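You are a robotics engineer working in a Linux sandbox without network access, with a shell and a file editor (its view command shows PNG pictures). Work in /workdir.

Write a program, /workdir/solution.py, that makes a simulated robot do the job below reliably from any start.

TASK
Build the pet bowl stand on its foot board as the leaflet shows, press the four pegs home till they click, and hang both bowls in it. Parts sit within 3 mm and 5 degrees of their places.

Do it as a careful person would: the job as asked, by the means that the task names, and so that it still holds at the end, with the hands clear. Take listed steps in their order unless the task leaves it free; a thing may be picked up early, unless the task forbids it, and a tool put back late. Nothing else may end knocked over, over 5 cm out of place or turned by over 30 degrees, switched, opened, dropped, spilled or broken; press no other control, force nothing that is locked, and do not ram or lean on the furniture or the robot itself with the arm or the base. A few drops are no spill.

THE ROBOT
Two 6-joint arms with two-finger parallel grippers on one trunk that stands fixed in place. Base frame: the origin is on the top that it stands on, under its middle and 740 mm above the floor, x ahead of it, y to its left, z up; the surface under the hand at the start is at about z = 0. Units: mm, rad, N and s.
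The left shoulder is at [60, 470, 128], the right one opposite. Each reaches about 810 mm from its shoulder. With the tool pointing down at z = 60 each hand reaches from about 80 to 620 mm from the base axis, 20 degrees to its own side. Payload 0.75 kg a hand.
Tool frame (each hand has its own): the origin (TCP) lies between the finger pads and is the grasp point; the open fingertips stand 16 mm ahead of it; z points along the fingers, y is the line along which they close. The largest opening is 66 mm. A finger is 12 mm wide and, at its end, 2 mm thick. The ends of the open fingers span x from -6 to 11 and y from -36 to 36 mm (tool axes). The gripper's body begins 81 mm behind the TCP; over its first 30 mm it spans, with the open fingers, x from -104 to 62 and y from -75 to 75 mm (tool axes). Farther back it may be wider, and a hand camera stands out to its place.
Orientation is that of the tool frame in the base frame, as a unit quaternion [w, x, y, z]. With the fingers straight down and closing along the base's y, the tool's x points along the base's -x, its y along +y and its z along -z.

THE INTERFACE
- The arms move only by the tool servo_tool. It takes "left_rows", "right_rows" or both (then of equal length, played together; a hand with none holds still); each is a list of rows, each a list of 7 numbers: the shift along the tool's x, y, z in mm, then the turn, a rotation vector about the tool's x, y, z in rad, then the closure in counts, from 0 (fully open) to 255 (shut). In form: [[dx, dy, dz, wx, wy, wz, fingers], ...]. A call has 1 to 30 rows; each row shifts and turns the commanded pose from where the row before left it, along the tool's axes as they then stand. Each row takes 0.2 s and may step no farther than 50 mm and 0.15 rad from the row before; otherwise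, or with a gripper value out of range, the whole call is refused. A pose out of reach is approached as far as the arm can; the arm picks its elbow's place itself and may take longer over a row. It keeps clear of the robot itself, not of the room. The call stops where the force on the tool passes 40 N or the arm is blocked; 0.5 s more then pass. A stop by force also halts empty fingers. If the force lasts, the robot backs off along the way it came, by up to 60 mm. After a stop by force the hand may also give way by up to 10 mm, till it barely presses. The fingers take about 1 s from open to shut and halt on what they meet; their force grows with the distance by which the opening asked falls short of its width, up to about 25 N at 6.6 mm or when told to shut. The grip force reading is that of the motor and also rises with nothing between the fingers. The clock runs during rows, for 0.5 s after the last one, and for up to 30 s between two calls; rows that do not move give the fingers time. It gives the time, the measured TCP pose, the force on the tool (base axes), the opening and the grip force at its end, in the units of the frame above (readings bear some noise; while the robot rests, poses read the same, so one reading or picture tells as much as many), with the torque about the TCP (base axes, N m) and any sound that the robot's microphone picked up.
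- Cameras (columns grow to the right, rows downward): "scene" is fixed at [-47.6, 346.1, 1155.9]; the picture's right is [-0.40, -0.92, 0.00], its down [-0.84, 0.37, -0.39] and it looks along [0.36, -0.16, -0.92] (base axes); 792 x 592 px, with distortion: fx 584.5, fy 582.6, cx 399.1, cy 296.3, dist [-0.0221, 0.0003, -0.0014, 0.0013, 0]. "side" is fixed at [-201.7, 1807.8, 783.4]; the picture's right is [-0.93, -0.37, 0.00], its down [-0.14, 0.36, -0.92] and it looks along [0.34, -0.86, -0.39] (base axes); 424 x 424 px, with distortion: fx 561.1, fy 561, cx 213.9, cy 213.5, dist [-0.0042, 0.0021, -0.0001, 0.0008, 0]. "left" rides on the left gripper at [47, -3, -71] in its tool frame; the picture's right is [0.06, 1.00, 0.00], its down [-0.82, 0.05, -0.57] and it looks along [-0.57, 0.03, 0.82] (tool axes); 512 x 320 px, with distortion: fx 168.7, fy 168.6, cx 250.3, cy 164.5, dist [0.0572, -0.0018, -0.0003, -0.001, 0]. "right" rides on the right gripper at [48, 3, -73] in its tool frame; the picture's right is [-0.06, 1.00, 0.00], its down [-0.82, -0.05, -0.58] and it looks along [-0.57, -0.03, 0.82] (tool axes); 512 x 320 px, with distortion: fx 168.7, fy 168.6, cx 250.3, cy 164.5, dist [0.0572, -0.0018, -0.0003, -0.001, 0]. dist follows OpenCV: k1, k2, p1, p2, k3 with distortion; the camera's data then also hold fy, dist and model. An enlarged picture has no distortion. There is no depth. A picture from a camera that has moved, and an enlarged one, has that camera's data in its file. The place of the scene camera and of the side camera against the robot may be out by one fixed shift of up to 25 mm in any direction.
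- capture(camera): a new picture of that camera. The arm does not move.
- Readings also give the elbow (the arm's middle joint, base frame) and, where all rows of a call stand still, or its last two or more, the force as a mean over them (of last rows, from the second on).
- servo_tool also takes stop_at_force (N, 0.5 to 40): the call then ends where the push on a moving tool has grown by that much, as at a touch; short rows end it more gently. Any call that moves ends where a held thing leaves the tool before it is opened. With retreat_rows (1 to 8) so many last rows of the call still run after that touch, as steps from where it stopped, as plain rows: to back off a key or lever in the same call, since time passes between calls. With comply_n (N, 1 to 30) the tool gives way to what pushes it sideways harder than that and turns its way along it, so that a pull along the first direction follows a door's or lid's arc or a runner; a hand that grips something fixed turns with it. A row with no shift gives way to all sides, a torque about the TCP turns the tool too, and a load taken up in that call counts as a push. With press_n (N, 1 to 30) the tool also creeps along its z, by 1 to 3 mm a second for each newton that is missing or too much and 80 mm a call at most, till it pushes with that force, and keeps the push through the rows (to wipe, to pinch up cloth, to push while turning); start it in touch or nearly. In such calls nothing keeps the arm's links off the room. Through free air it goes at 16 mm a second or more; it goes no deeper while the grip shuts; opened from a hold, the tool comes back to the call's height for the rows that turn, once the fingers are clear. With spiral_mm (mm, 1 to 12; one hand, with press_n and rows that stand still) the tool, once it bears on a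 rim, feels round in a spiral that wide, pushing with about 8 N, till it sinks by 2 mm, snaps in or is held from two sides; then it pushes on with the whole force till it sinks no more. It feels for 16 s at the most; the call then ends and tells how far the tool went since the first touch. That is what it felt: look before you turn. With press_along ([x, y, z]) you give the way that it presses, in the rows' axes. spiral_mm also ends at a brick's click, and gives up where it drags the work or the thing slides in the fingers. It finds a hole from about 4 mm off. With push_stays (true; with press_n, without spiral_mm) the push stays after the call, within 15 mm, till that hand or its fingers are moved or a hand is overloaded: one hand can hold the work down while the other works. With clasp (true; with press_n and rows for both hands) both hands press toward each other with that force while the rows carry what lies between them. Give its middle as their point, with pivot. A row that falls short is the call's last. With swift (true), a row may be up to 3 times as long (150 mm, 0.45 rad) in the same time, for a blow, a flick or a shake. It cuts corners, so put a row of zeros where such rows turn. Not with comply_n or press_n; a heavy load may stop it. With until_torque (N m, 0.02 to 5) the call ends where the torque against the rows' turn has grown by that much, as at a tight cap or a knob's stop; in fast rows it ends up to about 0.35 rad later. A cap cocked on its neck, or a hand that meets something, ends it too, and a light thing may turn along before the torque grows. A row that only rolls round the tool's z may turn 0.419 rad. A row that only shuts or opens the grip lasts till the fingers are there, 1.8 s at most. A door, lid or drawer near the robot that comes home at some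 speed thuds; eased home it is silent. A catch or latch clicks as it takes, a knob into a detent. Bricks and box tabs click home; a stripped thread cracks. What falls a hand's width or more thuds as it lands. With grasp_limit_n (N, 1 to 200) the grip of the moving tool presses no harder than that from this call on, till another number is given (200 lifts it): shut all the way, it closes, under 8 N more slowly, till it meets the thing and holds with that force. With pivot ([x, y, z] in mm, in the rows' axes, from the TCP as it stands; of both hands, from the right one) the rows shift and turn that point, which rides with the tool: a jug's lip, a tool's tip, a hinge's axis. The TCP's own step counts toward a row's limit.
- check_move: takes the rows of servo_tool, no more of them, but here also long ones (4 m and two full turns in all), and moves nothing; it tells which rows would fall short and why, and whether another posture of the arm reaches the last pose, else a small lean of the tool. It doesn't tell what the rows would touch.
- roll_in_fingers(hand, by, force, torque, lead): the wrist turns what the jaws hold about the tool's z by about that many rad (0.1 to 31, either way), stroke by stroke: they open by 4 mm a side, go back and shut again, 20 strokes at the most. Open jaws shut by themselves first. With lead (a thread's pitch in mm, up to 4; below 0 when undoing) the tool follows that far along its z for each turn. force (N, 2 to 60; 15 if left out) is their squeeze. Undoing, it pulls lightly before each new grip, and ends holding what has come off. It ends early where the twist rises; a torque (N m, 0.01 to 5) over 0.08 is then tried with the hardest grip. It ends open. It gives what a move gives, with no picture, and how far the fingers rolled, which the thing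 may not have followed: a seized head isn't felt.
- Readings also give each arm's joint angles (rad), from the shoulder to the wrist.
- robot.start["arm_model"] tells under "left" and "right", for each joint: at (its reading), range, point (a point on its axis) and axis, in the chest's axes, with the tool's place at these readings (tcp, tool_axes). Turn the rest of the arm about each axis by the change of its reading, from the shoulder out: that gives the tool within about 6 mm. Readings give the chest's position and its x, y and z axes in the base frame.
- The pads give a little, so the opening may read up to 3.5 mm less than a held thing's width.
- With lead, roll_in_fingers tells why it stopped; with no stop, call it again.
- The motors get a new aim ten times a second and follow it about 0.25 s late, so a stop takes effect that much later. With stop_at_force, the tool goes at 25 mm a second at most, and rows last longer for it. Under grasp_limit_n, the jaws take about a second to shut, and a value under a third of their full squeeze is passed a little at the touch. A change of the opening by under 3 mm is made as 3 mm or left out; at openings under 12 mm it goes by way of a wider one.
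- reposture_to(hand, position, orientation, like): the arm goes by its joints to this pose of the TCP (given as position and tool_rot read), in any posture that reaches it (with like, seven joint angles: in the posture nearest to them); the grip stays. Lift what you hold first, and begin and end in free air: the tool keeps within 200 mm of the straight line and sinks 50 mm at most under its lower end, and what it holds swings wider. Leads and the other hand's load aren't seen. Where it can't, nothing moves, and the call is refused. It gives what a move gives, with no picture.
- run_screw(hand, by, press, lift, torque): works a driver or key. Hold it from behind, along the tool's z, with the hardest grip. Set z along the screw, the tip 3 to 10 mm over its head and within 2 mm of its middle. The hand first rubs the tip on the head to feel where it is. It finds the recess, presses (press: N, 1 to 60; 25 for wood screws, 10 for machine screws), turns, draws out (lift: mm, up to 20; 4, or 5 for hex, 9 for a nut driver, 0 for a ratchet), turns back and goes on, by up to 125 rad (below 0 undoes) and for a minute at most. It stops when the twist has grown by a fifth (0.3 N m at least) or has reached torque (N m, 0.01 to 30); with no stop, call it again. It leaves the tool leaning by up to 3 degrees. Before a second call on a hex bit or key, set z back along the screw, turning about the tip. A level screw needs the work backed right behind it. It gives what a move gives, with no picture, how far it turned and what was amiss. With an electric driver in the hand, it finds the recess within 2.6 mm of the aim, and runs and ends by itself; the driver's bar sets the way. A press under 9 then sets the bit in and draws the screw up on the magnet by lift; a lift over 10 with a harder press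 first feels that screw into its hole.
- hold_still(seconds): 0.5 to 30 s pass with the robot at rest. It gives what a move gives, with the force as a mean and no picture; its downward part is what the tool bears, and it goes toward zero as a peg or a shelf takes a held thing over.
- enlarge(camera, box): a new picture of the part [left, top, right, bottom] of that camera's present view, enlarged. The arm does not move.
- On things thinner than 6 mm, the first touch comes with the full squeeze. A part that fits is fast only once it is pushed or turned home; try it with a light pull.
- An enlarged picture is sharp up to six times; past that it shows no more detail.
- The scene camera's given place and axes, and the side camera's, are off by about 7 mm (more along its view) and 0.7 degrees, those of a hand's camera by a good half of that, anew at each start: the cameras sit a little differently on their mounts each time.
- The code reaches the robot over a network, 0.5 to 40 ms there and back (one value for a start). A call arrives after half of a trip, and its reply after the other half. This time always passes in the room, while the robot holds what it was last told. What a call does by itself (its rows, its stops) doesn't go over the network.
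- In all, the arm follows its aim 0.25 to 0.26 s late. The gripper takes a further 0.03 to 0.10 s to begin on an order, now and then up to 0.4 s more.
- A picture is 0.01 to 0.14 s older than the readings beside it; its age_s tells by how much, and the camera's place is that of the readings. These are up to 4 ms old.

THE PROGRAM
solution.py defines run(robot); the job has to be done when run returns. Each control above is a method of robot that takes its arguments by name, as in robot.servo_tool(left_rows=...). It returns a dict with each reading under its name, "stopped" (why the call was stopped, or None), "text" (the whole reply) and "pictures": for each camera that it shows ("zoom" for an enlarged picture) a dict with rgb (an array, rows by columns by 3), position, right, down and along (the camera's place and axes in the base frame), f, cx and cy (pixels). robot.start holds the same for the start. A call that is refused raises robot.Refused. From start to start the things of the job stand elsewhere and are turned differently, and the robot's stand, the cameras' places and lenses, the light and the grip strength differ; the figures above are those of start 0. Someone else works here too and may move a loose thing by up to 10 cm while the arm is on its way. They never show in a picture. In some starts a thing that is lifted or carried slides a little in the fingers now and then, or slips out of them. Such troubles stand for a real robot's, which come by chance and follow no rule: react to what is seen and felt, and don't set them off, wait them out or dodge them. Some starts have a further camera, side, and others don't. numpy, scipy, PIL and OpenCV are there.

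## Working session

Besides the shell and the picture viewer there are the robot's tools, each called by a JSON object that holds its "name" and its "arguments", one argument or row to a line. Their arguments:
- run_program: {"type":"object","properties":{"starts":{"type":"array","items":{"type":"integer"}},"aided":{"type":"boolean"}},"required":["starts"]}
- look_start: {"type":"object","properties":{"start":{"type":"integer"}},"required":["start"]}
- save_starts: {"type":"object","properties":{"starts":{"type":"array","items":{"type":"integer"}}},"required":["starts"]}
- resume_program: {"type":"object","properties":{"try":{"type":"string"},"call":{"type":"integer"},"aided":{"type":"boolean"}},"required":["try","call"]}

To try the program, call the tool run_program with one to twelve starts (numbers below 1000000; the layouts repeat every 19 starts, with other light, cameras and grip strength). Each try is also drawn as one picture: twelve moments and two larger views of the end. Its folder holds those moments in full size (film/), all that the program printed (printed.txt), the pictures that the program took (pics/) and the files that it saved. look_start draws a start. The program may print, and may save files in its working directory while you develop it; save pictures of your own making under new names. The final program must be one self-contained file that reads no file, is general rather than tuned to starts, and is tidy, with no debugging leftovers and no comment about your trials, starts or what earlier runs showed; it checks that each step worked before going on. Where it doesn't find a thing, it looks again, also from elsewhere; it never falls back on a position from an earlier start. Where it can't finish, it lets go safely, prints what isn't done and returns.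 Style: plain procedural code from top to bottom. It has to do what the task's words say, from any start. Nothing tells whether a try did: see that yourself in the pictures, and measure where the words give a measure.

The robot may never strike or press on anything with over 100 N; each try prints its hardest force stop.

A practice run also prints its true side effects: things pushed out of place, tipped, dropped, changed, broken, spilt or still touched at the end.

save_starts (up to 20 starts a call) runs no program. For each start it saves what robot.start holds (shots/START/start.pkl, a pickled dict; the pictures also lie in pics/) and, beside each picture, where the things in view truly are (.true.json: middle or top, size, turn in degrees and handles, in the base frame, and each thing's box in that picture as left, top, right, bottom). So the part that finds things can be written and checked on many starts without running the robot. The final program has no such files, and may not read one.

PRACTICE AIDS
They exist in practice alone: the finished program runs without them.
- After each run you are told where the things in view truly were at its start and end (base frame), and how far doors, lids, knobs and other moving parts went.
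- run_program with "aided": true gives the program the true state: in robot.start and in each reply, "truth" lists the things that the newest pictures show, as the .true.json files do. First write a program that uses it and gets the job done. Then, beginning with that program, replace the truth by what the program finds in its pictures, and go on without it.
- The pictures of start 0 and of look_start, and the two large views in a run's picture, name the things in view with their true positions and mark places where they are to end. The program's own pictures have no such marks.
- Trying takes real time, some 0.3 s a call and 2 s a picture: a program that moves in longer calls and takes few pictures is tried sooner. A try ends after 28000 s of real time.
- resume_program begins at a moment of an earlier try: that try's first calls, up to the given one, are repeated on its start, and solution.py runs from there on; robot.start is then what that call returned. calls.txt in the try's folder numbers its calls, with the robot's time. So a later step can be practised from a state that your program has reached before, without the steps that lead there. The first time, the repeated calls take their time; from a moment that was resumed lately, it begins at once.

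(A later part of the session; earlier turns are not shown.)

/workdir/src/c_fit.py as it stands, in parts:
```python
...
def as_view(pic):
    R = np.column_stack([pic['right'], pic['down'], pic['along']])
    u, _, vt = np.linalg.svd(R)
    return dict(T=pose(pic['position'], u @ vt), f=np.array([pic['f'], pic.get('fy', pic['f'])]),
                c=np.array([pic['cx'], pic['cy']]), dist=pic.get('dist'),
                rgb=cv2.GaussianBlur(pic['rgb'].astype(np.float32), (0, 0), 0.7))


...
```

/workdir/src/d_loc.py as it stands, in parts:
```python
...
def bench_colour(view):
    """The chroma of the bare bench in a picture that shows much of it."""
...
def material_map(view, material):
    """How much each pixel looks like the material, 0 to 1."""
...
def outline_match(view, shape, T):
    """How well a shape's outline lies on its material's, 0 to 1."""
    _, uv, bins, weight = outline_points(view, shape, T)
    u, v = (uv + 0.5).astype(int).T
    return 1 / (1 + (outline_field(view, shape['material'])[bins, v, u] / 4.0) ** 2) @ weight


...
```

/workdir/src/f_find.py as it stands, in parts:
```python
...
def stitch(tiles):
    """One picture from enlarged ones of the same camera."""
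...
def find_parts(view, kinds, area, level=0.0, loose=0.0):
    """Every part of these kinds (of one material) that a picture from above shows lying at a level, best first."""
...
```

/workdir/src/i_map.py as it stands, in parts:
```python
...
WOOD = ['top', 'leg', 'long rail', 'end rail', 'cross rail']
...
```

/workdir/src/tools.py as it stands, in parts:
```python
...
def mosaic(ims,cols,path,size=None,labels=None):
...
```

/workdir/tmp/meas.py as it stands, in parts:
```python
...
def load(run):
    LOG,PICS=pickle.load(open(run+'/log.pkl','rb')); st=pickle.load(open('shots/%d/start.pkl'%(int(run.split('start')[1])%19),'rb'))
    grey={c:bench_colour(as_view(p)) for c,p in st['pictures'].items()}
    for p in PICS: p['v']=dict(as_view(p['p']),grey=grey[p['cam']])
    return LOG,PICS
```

```bash
cd /workdir && cut -c1-200 runs/012_start9/dbg.txt; ls runs/012_start9/dbg; ls runs/012_start9/pics | head -50
```

```text
  2     7 travel left . -> None 
  4    14 travel right . -> None 
  4    14 withdraw . -> None 
 10    14    obs scene board True 1.00 [-0.5 -0.5 -7.6  0.3  0.1 -0. ] prior [ 1.5  1.4 15.4  0.7  0.7  1. ]
 10    14 gather . . -> None 
 10    14    obs scene end rail 1 True 1.00 [-0.1  0.5  2.3 -0.2 -0.  -0. ] prior [1.  1.3 4.1 0.4 0.5 1. ]
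 10    14    obs scene cross rail True 0.99 [-0.8 -4.7 -0.2  0.4 -0.2 -0. ] prior [1.8 1.9 4.9 0.3 0.5 1. ]
 10    14    obs scene long rail 1 True 0.97 [-3.2  1.8 -2.2  0.7  0.1 -0. ] prior [1.  1.  1.8 0.3 0.3 1. ]
 11    14    obs scene long rail 1 True 0.96 [-0.6  0.3  0.6 -0.1  0.   0. ] prior [0.5 0.2 1.4 0.2 0.3 0.1]
 11    14 settle_twin . long rail 1 -> 3.8 
 11    14    obs scene end rail 2 True 0.74 [-3.1 -3.7 -1.6 -0.5 -0.  -0.2] prior [1.  1.  1.9 0.3 0.2 1. ]
 11    14    obs scene leg 1 True 0.97 [ 1.7  0.8 -7.5 -0.  -0.3  0. ] prior [1.8 1.  1.3 1.  0.2 0.2]
 12    14    obs scene leg 1 True 0.75 [ 2.4  0.4 -1.  -0.  -0.3 -0.1] prior [1.5 0.2 0.6 0.2 0.2 0.2]
 12    14 settle_twin . leg 1 -> 2.7 
 12    14    obs scene leg 2 False 0.87 [ 0.4  2.5 16.9  0.6  0.   0.1] prior [1.  1.  1.1 1.  0.1 0.2]
 13    14    obs scene leg 2 False 0.46 [-0.9  2.5  4.6  0.7  0.1  0.2] prior [1.  1.  1.1 1.  0.1 0.2]
 13    14 settle_twin . leg 2 -> 2.2 
 13    14    obs scene top True 0.96 [ 0.3  0.3  4.4 -0.4  0.4  0. ] prior [1.  1.  1.1 0.2 0.2 1. ]
 13    14    obs scene leg 3 False 0.91 [  0.2 -13.1   4.9  -0.    0.    0.2] prior [1.  1.  1.2 1.  0.1 0.1]
 14    14    obs scene leg 3 False 0.94 [  1.  -12.5   4.8  -0.3  -0.1   0.3] prior [1.  1.  1.2 1.  0.1 0.1]
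 14    14 settle_twin . leg 3 -> 4.2 
 14    14    obs scene leg 4 True 0.91 [ 0.1 -0.  -0.1 -0.  -0.   0.1] prior [1.  1.  1.2 1.  0.1 0.1]
 15    14    obs scene leg 4 True 0.86 [ 0.4  0.3 -0.  -0.  -0.1 -0.1] prior [1.  0.2 0.5 0.2 0.1 0.1]
 15    14 settle_twin . leg 4 -> 2.6 
 15    14 gather . . -> None cpu 3.7
 15    14    obs scene bowl 1 True 1.00 [ 0.  -0.   0.1 -0.  -0.  -0. ] prior [1.  1.1 0.6 0.1 0.1 1. ]
 15    14    obs scene bowl 2 True 1.00 [-0.  -0.2  0.2 -0.   0.   0. ] prior [1.  1.1 0.7 0.1 0.1 1. ]
 15    14 gather . . -> None 
 15    14    obs scene holder True 0.78 [ 0.   0.   0.3  0.  -0.   0. ] prior [1.  1.  0.6 0.1 0.1 1. ]
 15    14 gather . . -> None 
 15    14    obs scene peg 1 True 0.91 [-0.1  0.2 -0.  -0.1 -1.3 -0. ] prior [1.  1.  0.6 1.4 1.4 1. ]
 15    14    obs scene peg 2 True 0.98 [-0.3  0.6 -0.  -0.4 -1.2  0. ] prior [1.  1.  0.6 1.4 1.4 1. ]
 15    14    obs scene peg 3 True 0.86 [ 0.   0.  -0.  -0.3  0.1 -0. ] prior [0.7 1.  1.  1.  1.4 1.4]
 15    14    obs scene peg 4 True 0.75 [ 0.1 -0.1  0.   0.1 -0.8  0. ] prior [0.7 1.  1.  1.  1.4 1.4]
 15    14 gather . . -> None 
 15    14 survey -> None cpu 5.4
 15    14 leaflet [array([554.6, 174. ,   0. ])]
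 16    24 travel left . -> None 
 18    25    obs left  left fingers True 0.94 [-3.1 -3.9 -1.6  0.5  0.3  0.9] prior [2.9 2.9 2.8 0.5 0.5 0.5]
 20    26    obs left  left fingers True 0.99 [-0.4  0.   0.8 -0.1  0.  -0.2] prior [0.3 0.2 0.5 0.2 0.2 0.3]
 21    26    obs left  board True 0.84 [  3.3   1.4 -17.8  -1.8  -3.3   0. ] prior [22.5 19.2 15.5  2.3  2.3  2.2]
 21    26    obs left  top True 0.99 [ 7.3 -7.3 11.1 -1.   0.   0.7] prior [1.3 1.3 2.1 0.3 0.3 0.3]
 21    26    obs left  long rail 1 True 0.98 [-0.2  0.2 -0.1  0.  -0.1  0. ] prior [0.4 0.4 0.6 0.2 0.2 0.1]
 21    26    obs left  holder False 0.47 [-0.1  0.1 -0.3  0.1  0.   0. ] prior [0.4 0.4 0.5 0.2 0.1 0.2]
 22    29 travel left . -> None 
 23    29    obs left  board True 0.96 [-9.3  2.9 -0.7 -0.4  1.   0.1] prior [6.3 3.1 2.5 0.6 0.6 0.4]
 23    29    obs left  top False 0.59 [ 0.4  0.2  0.2 -0.1  0.2  0.1] prior [0.9 0.5 1.1 0.2 0.2 0.2]
 23    29    obs left  long rail 1 True 0.98 [ 0.6  0.5  0.4  0.1 -0.1 -0.1] prior [0.7 0.6 0.7 0.2 0.2 0.2]
 23    29    obs left  holder False 0.55 [ 0.1 -0.1 -0.9  0.1 -0.  -0. ] prior [0.6 0.6 0.6 0.2 0.2 0.2]
 24    33 travel left . -> None 
 25    33    obs left  top True 0.91 [ 0.2 -0.4 -1.  -0.3 -0.2  0.2] prior [1.6 1.4 1.2 0.3 0.4 0.3]
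 25    33    obs left  end rail 2 False 0.62 [ 0.2 -0.2 -0.4 -0.  -0.   0. ] prior [0.6 0.3 0.4 0.2 0.2 0.2]
 25    33    obs left  end rail 1 True 0.89 [ 0.3  0.2 -0.4  0.1  0.   0. ] prior [0.5 0.4 0.6 0.2 0.2 0.2]
 26    36 travel left . -> None 
 26    36 withdraw . . -> None 
 26    36 calibrate left -> True cpu 0.9
 28    45 travel right . -> None 
 30    47    obs right right fingers False 0.81 [  7.1   2.4 -18.   -0.4  -0.4  -2. ] prior [2.9 2.9 2.8 0.5 0.5 0.5]
 32    48    obs right right fingers True 0.90 [  5.    0.8 -13.1  -0.5   0.3  -1.6] prior [2.9 2.9 2.8 0.5 0.5 0.5]
 33    48    obs right board True 0.78 [  9.6  23.3 -25.5   0.7  -3.3  -0.1] prior [16.5 13.8 12.4  2.1  2.4  2.3]
 33    48    obs right long rail 1 True 0.90 [ 1.8 -0.4  3.2  0.6  0.2 -0.3] prior [1.5 0.8 1.3 0.3 0.3 0.3]
 33    48    obs right top True 0.87 [-0.6  2.6 -2.7  0.7  0.4 -0.2] prior [0.6 0.9 1.  0.2 0.2 0.2]
 33    48    obs right end rail 2 False 0.66 [-0.3  0.2  0.2  0.   0.   0. ] prior [0.8 0.8 0.5 0.2 0.2 0.2]
 34    51 travel right . -> None 
 35    51    obs right board True 0.82 [ 5.  -4.2  3.2 -0.  -0.4 -0.9] prior [1.6 1.5 2.  0.4 0.3 0.3]
 35    51    obs right long rail 1 True 0.93 [ 0.1  0.7  1.1  0.1 -0.3  0. ] prior [0.7 0.7 0.8 0.2 0.2 0.2]
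 35    51    obs right top True 0.84 [-0.7  0.7 -2.1  0.3 -0.3 -0.1] prior [0.8 0.6 0.7 0.2 0.1 0.1]
 35    51    obs right holder False 0.44 [-0.2  0.   0.2 -0.   0.  -0. ] prior [0.8 0.7 0.6 0.1 0.1 0.2]
 36    54 travel right . -> None 
 37    54    obs right leg 3 True 0.98 [21.4 -0.1 -5.2  0.2  0.6 -1.4] prior [3.3 2.  1.9 0.3 1.1 0.4]
 37    54    obs right leg 2 False 0.60 [-2.  13.4  2.3  1.2  0.2  0.3] prior [0.8 1.4 1.4 1.1 0.3 0.3]
 37    54    obs right leg 1 False 0.43 [ 1.4 -0.9  0.7  0.4  0.6  0.2] prior [1.1 0.9 1.1 0.3 0.3 0.3]
 37    54    obs right leg 4 False 0.13 [-0.9 -0.9  0.3  0.2 -0.2  0.2] prior [1.  1.1 1.3 0.3 0.3 0.3]
 37    54    obs right bowl 2 False 0.75 [ -4.4  -0.4 -11.7  -1.5   1.4   0.8] prior [1.5 1.5 1.4 0.3 0.3 1.1]
 38    57 travel right . -> None 
 38    57 withdraw . . -> None 
 38    57 calibrate right -> True cpu 1.1
 38    57   part board [164.1 223.   11.8] [-0.  0.  1.] None 
 38    57   part end rail 1 [366.8 656.3  14. ] [-0.  0.  1.] None 
 38    57   part cross rail [ 520.2 -242.7   10. ] [0. 0. 1.] None 
 38    57   part long rail 1 [402.7 200.   14.2] [-0. -0.  1.] None 
 38    57   part end rail 2 [394.8 577.1  14.1] [ 0. -0.  1.] None 
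 38    57   part leg 1 [ 317.3 -244.3   15.1] [ 0.  1. -0.] None 
 38    57   part leg 2 [ 191.6 -316.4   15.1] [-1.  0. -0.] None 
 38    57   part top [340.2 458.1   7. ] [ 0. -0.  1.] None 
 38    57   part leg 3 [ 258.5 -299.7   15.1] [ 0. -1.  0.] None 
 38    57   part leg 4 [ 375.1 -275.3   15. ] [1. 0. 0.] None 
 38    57   part bowl 1 [172.3 -77.5  20.5] [0. 0. 1.] None 
 38    57   part bowl 2 [ 412.1 -104.4   20.5] [-0. -0.  1.] None 
 38    57   part holder [493.1 200.8  10. ] [0. 0. 1.] None 
 38    57   part peg 1 [493.5 223.6  24.7] [ 0. -0.  1.] None 
 38    57   part peg 2 [494.5 267.4  24.6] [ 0. -0.  1.] None 
 38    57   part peg 3 [379.5   4.8   7.6] [-1.  -0.   0.2] None 
 38    57   part peg 4 [451.2  21.8   7.8] [-1.   0.   0.2] None 
 38    57   arm left [-0.   0.3 -0.2 -1.5  2.8  2.2] base [ 0.4  4.8  1.  -0.1  0.   0.6] mount [ 3.4 -3.4 -1.1 -0.2  0.5 -0.3] lag [[-3, 0, 4, 0], [0, -18, 8, 4], [-3, -1, 7, 0], [2, 0, 5, 0], [-3, 0
 38    57   arm right [-0.   0.1  0.   3.7  1.8 -0.5] base [ 3.6 -7.2  8.  -0.1 -0.1 -1.2] mount [ 1.4 -2.7 13.2  0.6 -1.4  0.9] lag [[3, 0, 3, 0], [10, -26, 8, 10], [-9, -1, 6, -1], [-3, 0, 6, 0], [6
 38    57 CHECKPOINT end
010.jpg
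011.jpg
012.jpg
013.jpg
014.jpg
015.jpg
018.jpg
020.jpg
021.jpg
023.jpg
025.jpg
030.jpg
032.jpg
033.jpg
035.jpg
037.jpg
000_left.json
000_left.png
000_right.json
000_right.png
000_scene.json
000_scene.png
000_side.json
000_side.png
007_zoom.json
007_zoom.png
008_zoom.json
008_zoom.png
009_zoom.json
009_zoom.png
010_zoom.json
010_zoom.png
011_zoom.json
011_zoom.png
012_zoom.json
012_zoom.png
013_zoom.json
013_zoom.png
014_zoom.json
014_zoom.png
015_zoom.json
015_zoom.png
016_zoom.json
016_zoom.png
017_zoom.json
017_zoom.png
021_left.json
021_left.png
023_left.json
023_left.png
024_left.json
024_left.png
027_left.json
027_left.png
029_left.json
029_left.png
036_right.json
036_right.png
039_right.json
039_right.png
040_right.json
040_right.png
042_right.json
042_right.png
045_right.json
045_right.png
```

```bash
cd /workdir && cat src/tools.py && python3 -c "
import sys; sys.path.insert(0,'src')
import cv2, numpy as np
ims=[cv2.imread(p) for p in ['runs/012_start9/dbg/030.jpg','runs/012_start9/dbg/032.jpg','runs/012_start0/dbg/023.jpg','runs/012_start0/dbg/035.jpg']]
ims=[i[200:640,112:912] for i in ims]
cv2.imwrite('tmp/a.png',np.vstack([np.hstack(ims[:2]),np.hstack(ims[2:])]))
"
```

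```text
import pickle, numpy as np, cv2
from PIL import Image
np.set_printoptions(precision=2,suppress=True,linewidth=200)
def mosaic(ims,cols,path,size=None,labels=None):
    if size is None: size=(ims[0].shape[1],ims[0].shape[0])
    w,h=size; rows=(len(ims)+cols-1)//cols
    M=np.zeros((rows*h,cols*w,3),np.uint8)
    for i,im in enumerate(ims):
        s=min(w/im.shape[1],h/im.shape[0]); im=cv2.resize(np.ascontiguousarray(im),(int(im.shape[1]*s),int(im.shape[0]*s)),interpolation=cv2.INTER_AREA if s<1 else cv2.INTER_CUBIC)
        if labels: cv2.putText(im,str(labels[i]),(4,14),0,0.5,(255,0,255),1)
        M[i//cols*h:i//cols*h+im.shape[0],i%cols*w:i%cols*w+im.shape[1]]=im
    Image.fromarray(M).save(path)
```

View /workdir/tmp/a.png

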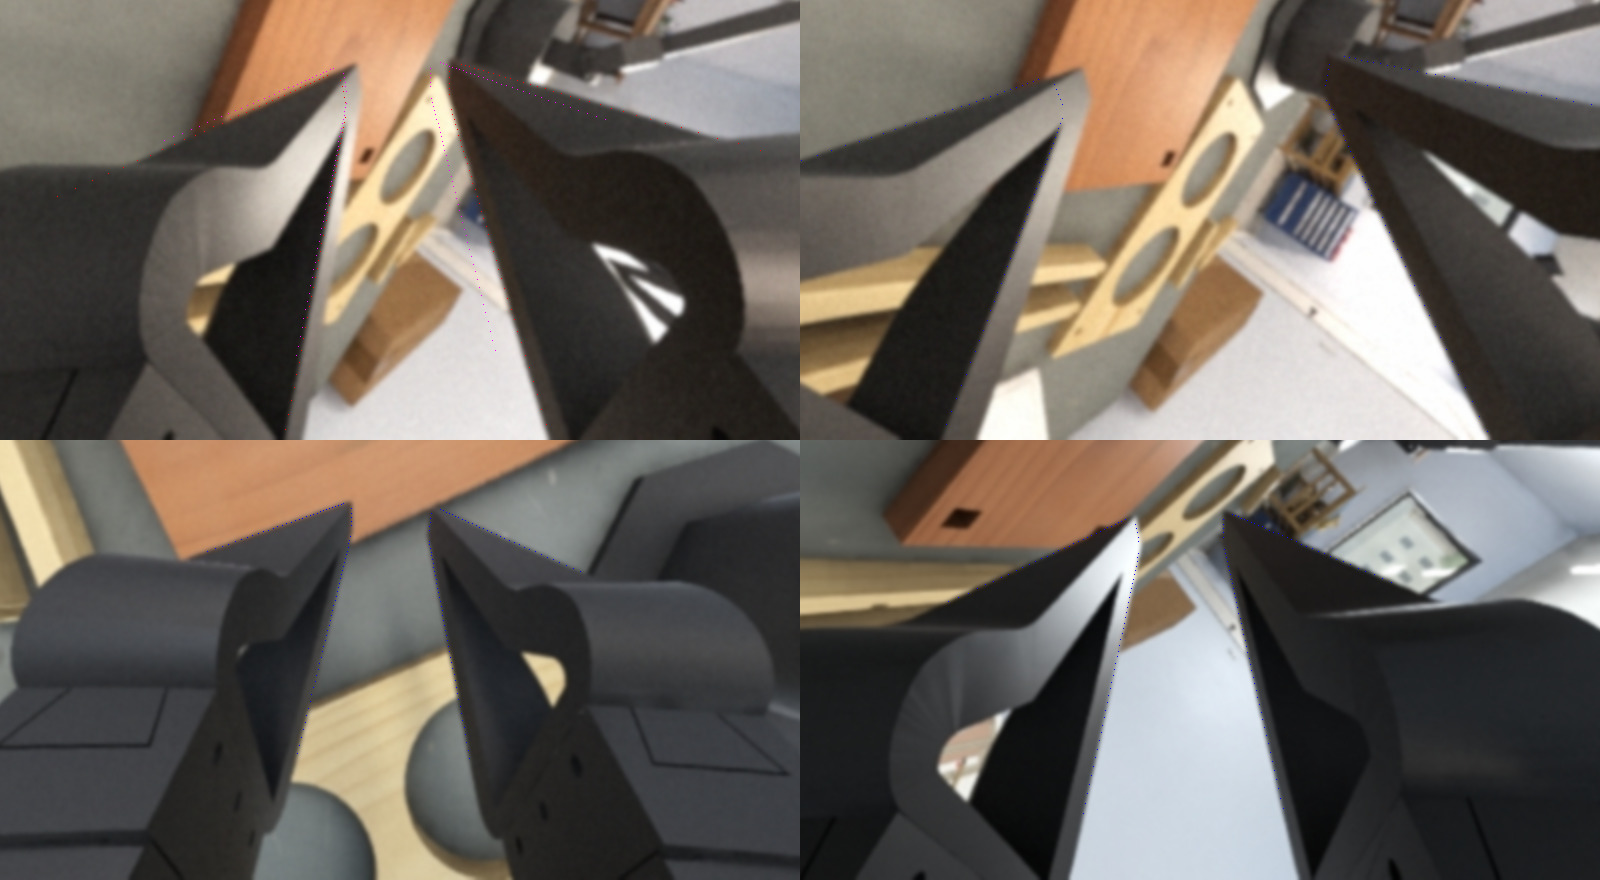

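View /workdir/runs/012_start9/dbg/010.jpg

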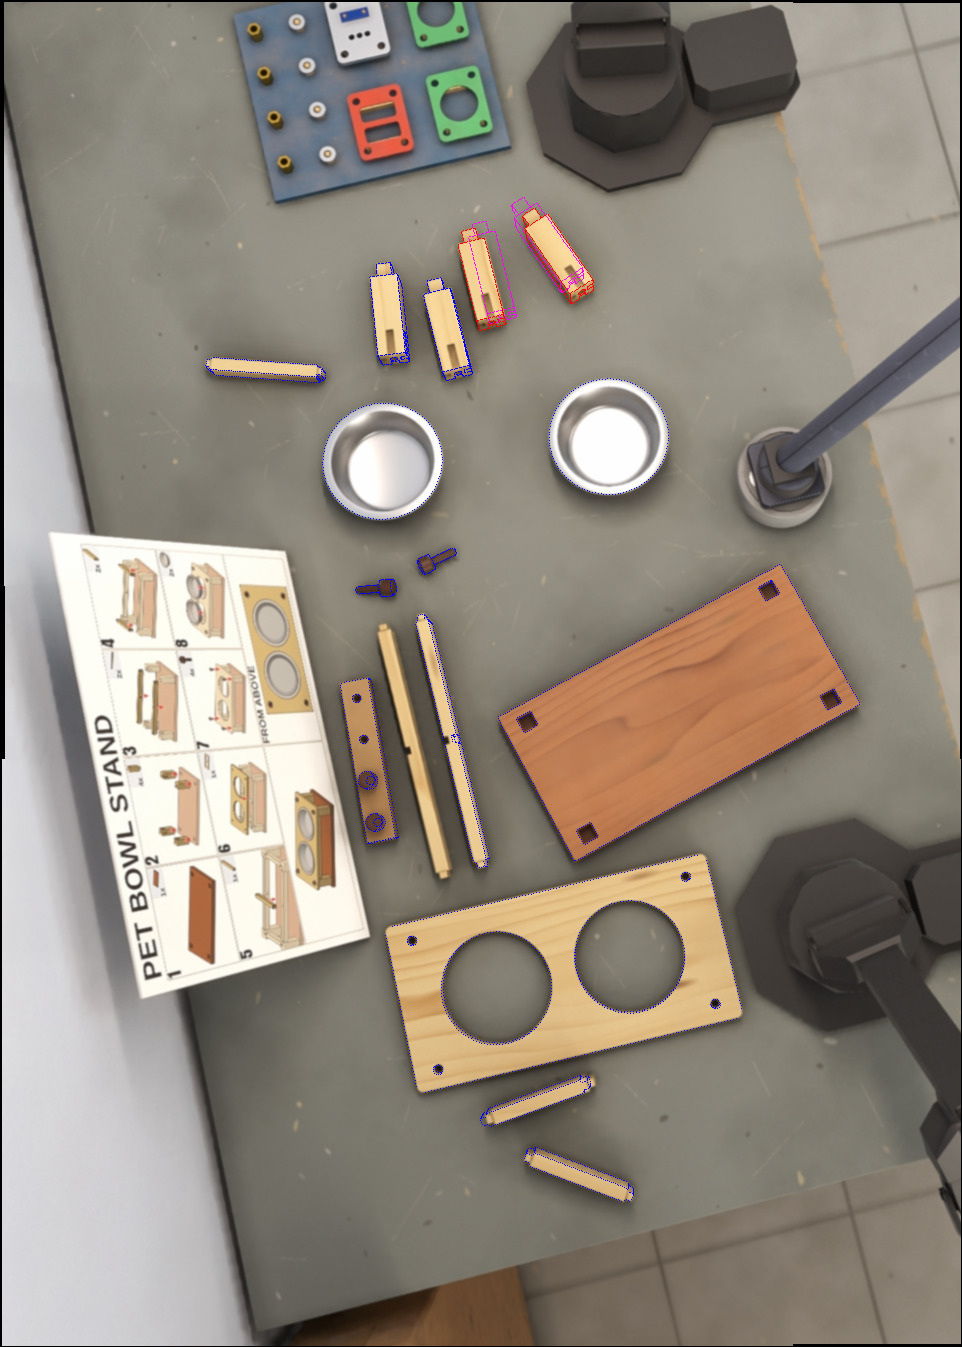

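```bash
cd /workdir && head -22 runs/012_start9/calls.txt | cut -c1-150; cat runs/012_start9/pics/007_zoom.json; cat >> tmp/meas.py <<'EOF'
import json
def pic(path):
    d=json.load(open(path[:-4]+'.json')); d['rgb']=np.array(Image.open(path).convert('RGB')); return d
EOF
```

```text
1 0.8 s reposture_to
2 6.7 s servo_tool
3 7.5 s reposture_to
4 14.0 s servo_tool
5 14.0 s enlarge
6 14.1 s enlarge
7 14.1 s enlarge
8 14.2 s enlarge
9 14.2 s enlarge
10 14.2 s enlarge
11 17.6 s enlarge
12 17.8 s enlarge
13 17.9 s enlarge
14 18.3 s enlarge
15 18.5 s enlarge
16 23.6 s servo_tool
17 24.7 s servo_tool
18 24.7 s capture
19 25.9 s servo_tool
20 25.9 s capture
21 26.0 s capture
22 29.0 s servo_tool
{"position": [259.6, 346.9, 1515.7], "right": [-0.97, 0.243, 0.0], "down": [0.2408, 0.9616, -0.1315], "along": [-0.032, -0.1276, -0.9913], "f": 1440.1, "cx": 632.1, "cy": 649.5, "age_s": 0.101}
```

```bash
cd /workdir && cat > tmp/t.py <<'EOF'
exec(open('tmp/meas.py').read())
r='runs/012_start9/pics/'
grey=bench_colour(as_view(pic(r+'000_scene.png')))
v=dict(stitch([as_view(pic(r+'%03d_zoom.png'%i)) for i in range(7,13)]),grey=grey)
m=material_map(v,'pine')
a=v['rgb'][590:900,320:520].astype(np.uint8); b=np.repeat((m[590:900,320:520,None]*255).astype(np.uint8),3,2)
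mosaic([a,b],2,'tmp/a.png',(600,930))
for u in range(398,424,2): print(u,v['rgb'][730,u].round(),v['chroma'][730,u].round(2),m[730,u].round(2))
EOF
python3 tmp/t.py
```

```text
398 [40. 36. 28.] [0.07 0.11] 0.42
400 [79. 64. 40.] [0.17 0.32] 1.0
402 [210. 180. 130.] [0.12 0.22] 1.0
404 [234. 199. 140.] [0.13 0.25] 1.0
406 [231. 196. 136.] [0.13 0.26] 1.0
408 [230. 194. 133.] [0.13 0.27] 1.0
410 [230. 194. 134.] [0.13 0.27] 1.0
412 [237. 203. 144.] [0.12 0.23] 1.0
414 [206. 174. 122.] [0.14 0.24] 1.0
416 [132. 106.  72.] [0.18 0.27] 1.0
418 [92. 77. 59.] [0.13 0.15] 0.99
420 [78. 71. 61.] [0.06 0.04] 0.0
422 [81. 75. 66.] [0.05 0.03] 0.0
```

View /workdir/tmp/a.png

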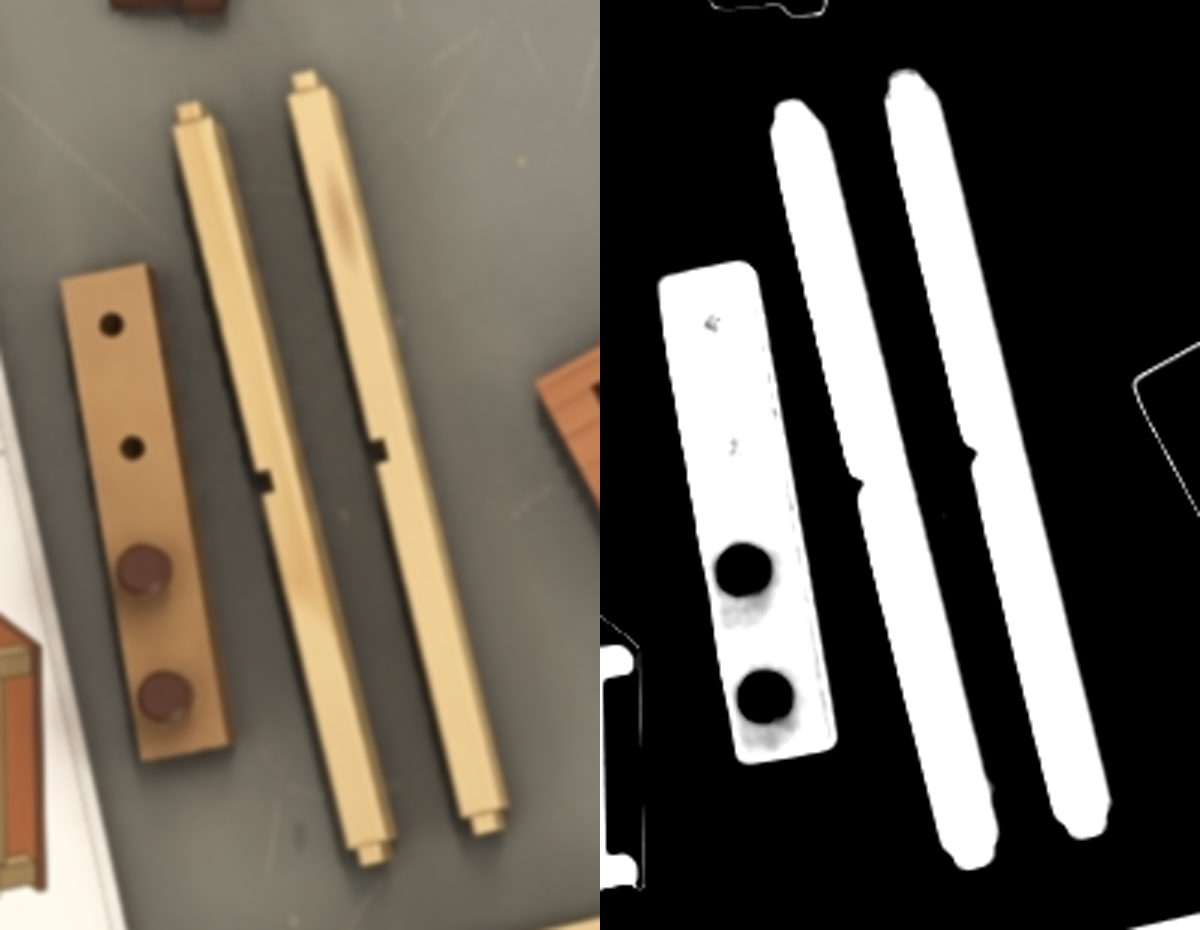

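```bash
cd /workdir && cat > tmp/t.py <<'EOF'
exec(open('tmp/meas.py').read())
r='runs/012_start9/pics/'
grey=bench_colour(as_view(pic(r+'000_scene.png')))
v=dict(stitch([as_view(pic(r+'%03d_zoom.png'%i)) for i in range(7,13)]),grey=grey)
area=np.zeros(v['rgb'].shape[:2],np.uint8); area[600:890,330:500]=1
g0=guesses; r0=refine
def guesses(*a):
    g=g0(*a); print([(round(x[0],2),x[1],x[2][2,3],x[3][:2,3].round()) for x in g]); return g
def refine(views,shape,*a,**k):
    U,c,s=r0(views,shape,*a,**k); print('   ',shape['half'],U[:3,3],'share',round(s,2),'match',round(outline_match(views[0],shape,U),2)); return U,c,s
for h in find_parts(v,WOOD,area,0,.3): print(h['kind'],h['T'][:3,3],h['score'])
print([ (t['name'],t.get('middle'),t.get('turn')) if isinstance(t,dict) else t for t in json.load(open('shots/9/pics/000_scene.true.json'))][:30])
EOF
python3 tmp/t.py
```

```text
[(np.float64(0.17), 'top', np.float64(7.0), array([546., 227.]))]
[(np.float64(0.66), 'leg', np.float64(15.0), array([509., 232.])), (np.float64(0.73), 'leg', np.float64(15.0), array([506., 168.]))]
[(np.float64(0.37), 'long rail', np.float64(14.0), array([502., 248.])), (np.float64(0.48), 'long rail', np.float64(7.0), array([512., 246.]))]
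[(np.float64(0.64), 'end rail', np.float64(14.0), array([461., 123.])), (np.float64(0.69), 'end rail', np.float64(7.0), array([507., 170.]))]
[(np.float64(0.66), 'cross rail', np.float64(10.0), array([463., 129.])), (np.float64(0.6), 'cross rail', np.float64(7.0), array([461., 127.]))]
    (15, 15, 53.5) [502.11 171.74  31.1 ] share 0.43 match 0.63
    (57.3, 7, 14) [504.33 174.04  33.28] share 0.83 match 0.63
    (15, 15, 53.5) [506.4  230.8   37.55] share 0.59 match 0.51
[(np.float64(0.19), 'top', np.float64(7.0), array([495., 233.]))]
[(np.float64(0.45), 'leg', np.float64(15.0), array([506., 233.])), (np.float64(0.54), 'leg', np.float64(15.0), array([509., 247.]))]
[(np.float64(0.92), 'long rail', np.float64(14.0), array([420., 201.])), (np.float64(0.51), 'long rail', np.float64(7.0), array([466., 199.]))]
[(np.float64(0.73), 'end rail', np.float64(14.0), array([421., 120.])), (np.float64(0.47), 'end rail', np.float64(7.0), array([506., 228.]))]
[(np.float64(0.75), 'cross rail', np.float64(10.0), array([420., 126.])), (np.float64(0.71), 'cross rail', np.float64(7.0), array([462., 127.]))]
    (136.3, 7, 14) [416.93 203.63  30.95] share 0.96 match 0.89
[(np.float64(0.19), 'top', np.float64(7.0), array([495., 233.]))]
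[(np.float64(0.45), 'leg', np.float64(15.0), array([506., 233.])), (np.float64(0.54), 'leg', np.float64(15.0), array([509., 247.]))]
[(np.float64(0.92), 'long rail', np.float64(14.0), array([420., 201.])), (np.float64(0.51), 'long rail', np.float64(7.0), array([466., 199.]))]
[(np.float64(0.73), 'end rail', np.float64(14.0), array([421., 120.])), (np.float64(0.47), 'end rail', np.float64(7.0), array([506., 228.]))]
[(np.float64(0.75), 'cross rail', np.float64(10.0), array([420., 126.])), (np.float64(0.71), 'cross rail', np.float64(7.0), array([462., 127.]))]
    (136.3, 7, 14) [416.93 203.63  30.95] share 0.96 match 0.89
[(np.float64(0.56), 'leg', np.float64(15.0), array([510., 231.])), (np.float64(0.25), 'leg', np.float64(15.0), array([504., 270.])), (np.float64(0.57), 'leg', np.float64(15.0), array([510., 239.])), (np.float64(0.21), 'leg', np.float64(15.0), array([523., 251.]))]
[(np.float64(0.37), 'end rail', np.float64(14.0), array([500., 235.])), (np.float64(0.26), 'end rail', np.float64(14.0), array([510., 239.])), (np.float64(0.55), 'end rail', np.float64(7.0), array([511., 230.])), (np.float64(0.26), 'end rail', np.float64(7.0), array([508., 271.]))]
[(np.float64(0.39), 'cross rail', np.float64(10.0), array([501., 233.])), (np.float64(0.26), 'cross rail', np.float64(10.0), array([514., 244.])), (np.float64(0.4), 'cross rail', np.float64(7.0), array([505., 231.])), (np.float64(0.35), 'cross rail', np.float64(7.0), array([514., 244.]))]
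    (15, 15, 53.5) [506.87 247.14  26.4 ] share 0.46 match 0.58
    (15, 15, 53.5) [506.3  234.2   25.68] share 0.37 match 0.47
    (57.3, 7, 14) [503.96 174.49  35.56] share 0.84 match 0.61
long rail [416.93 203.63  30.95] 1.8558396737746345
end rail [504.33 174.04  33.28] 1.4612193347302243
['time_s', 'things']
```

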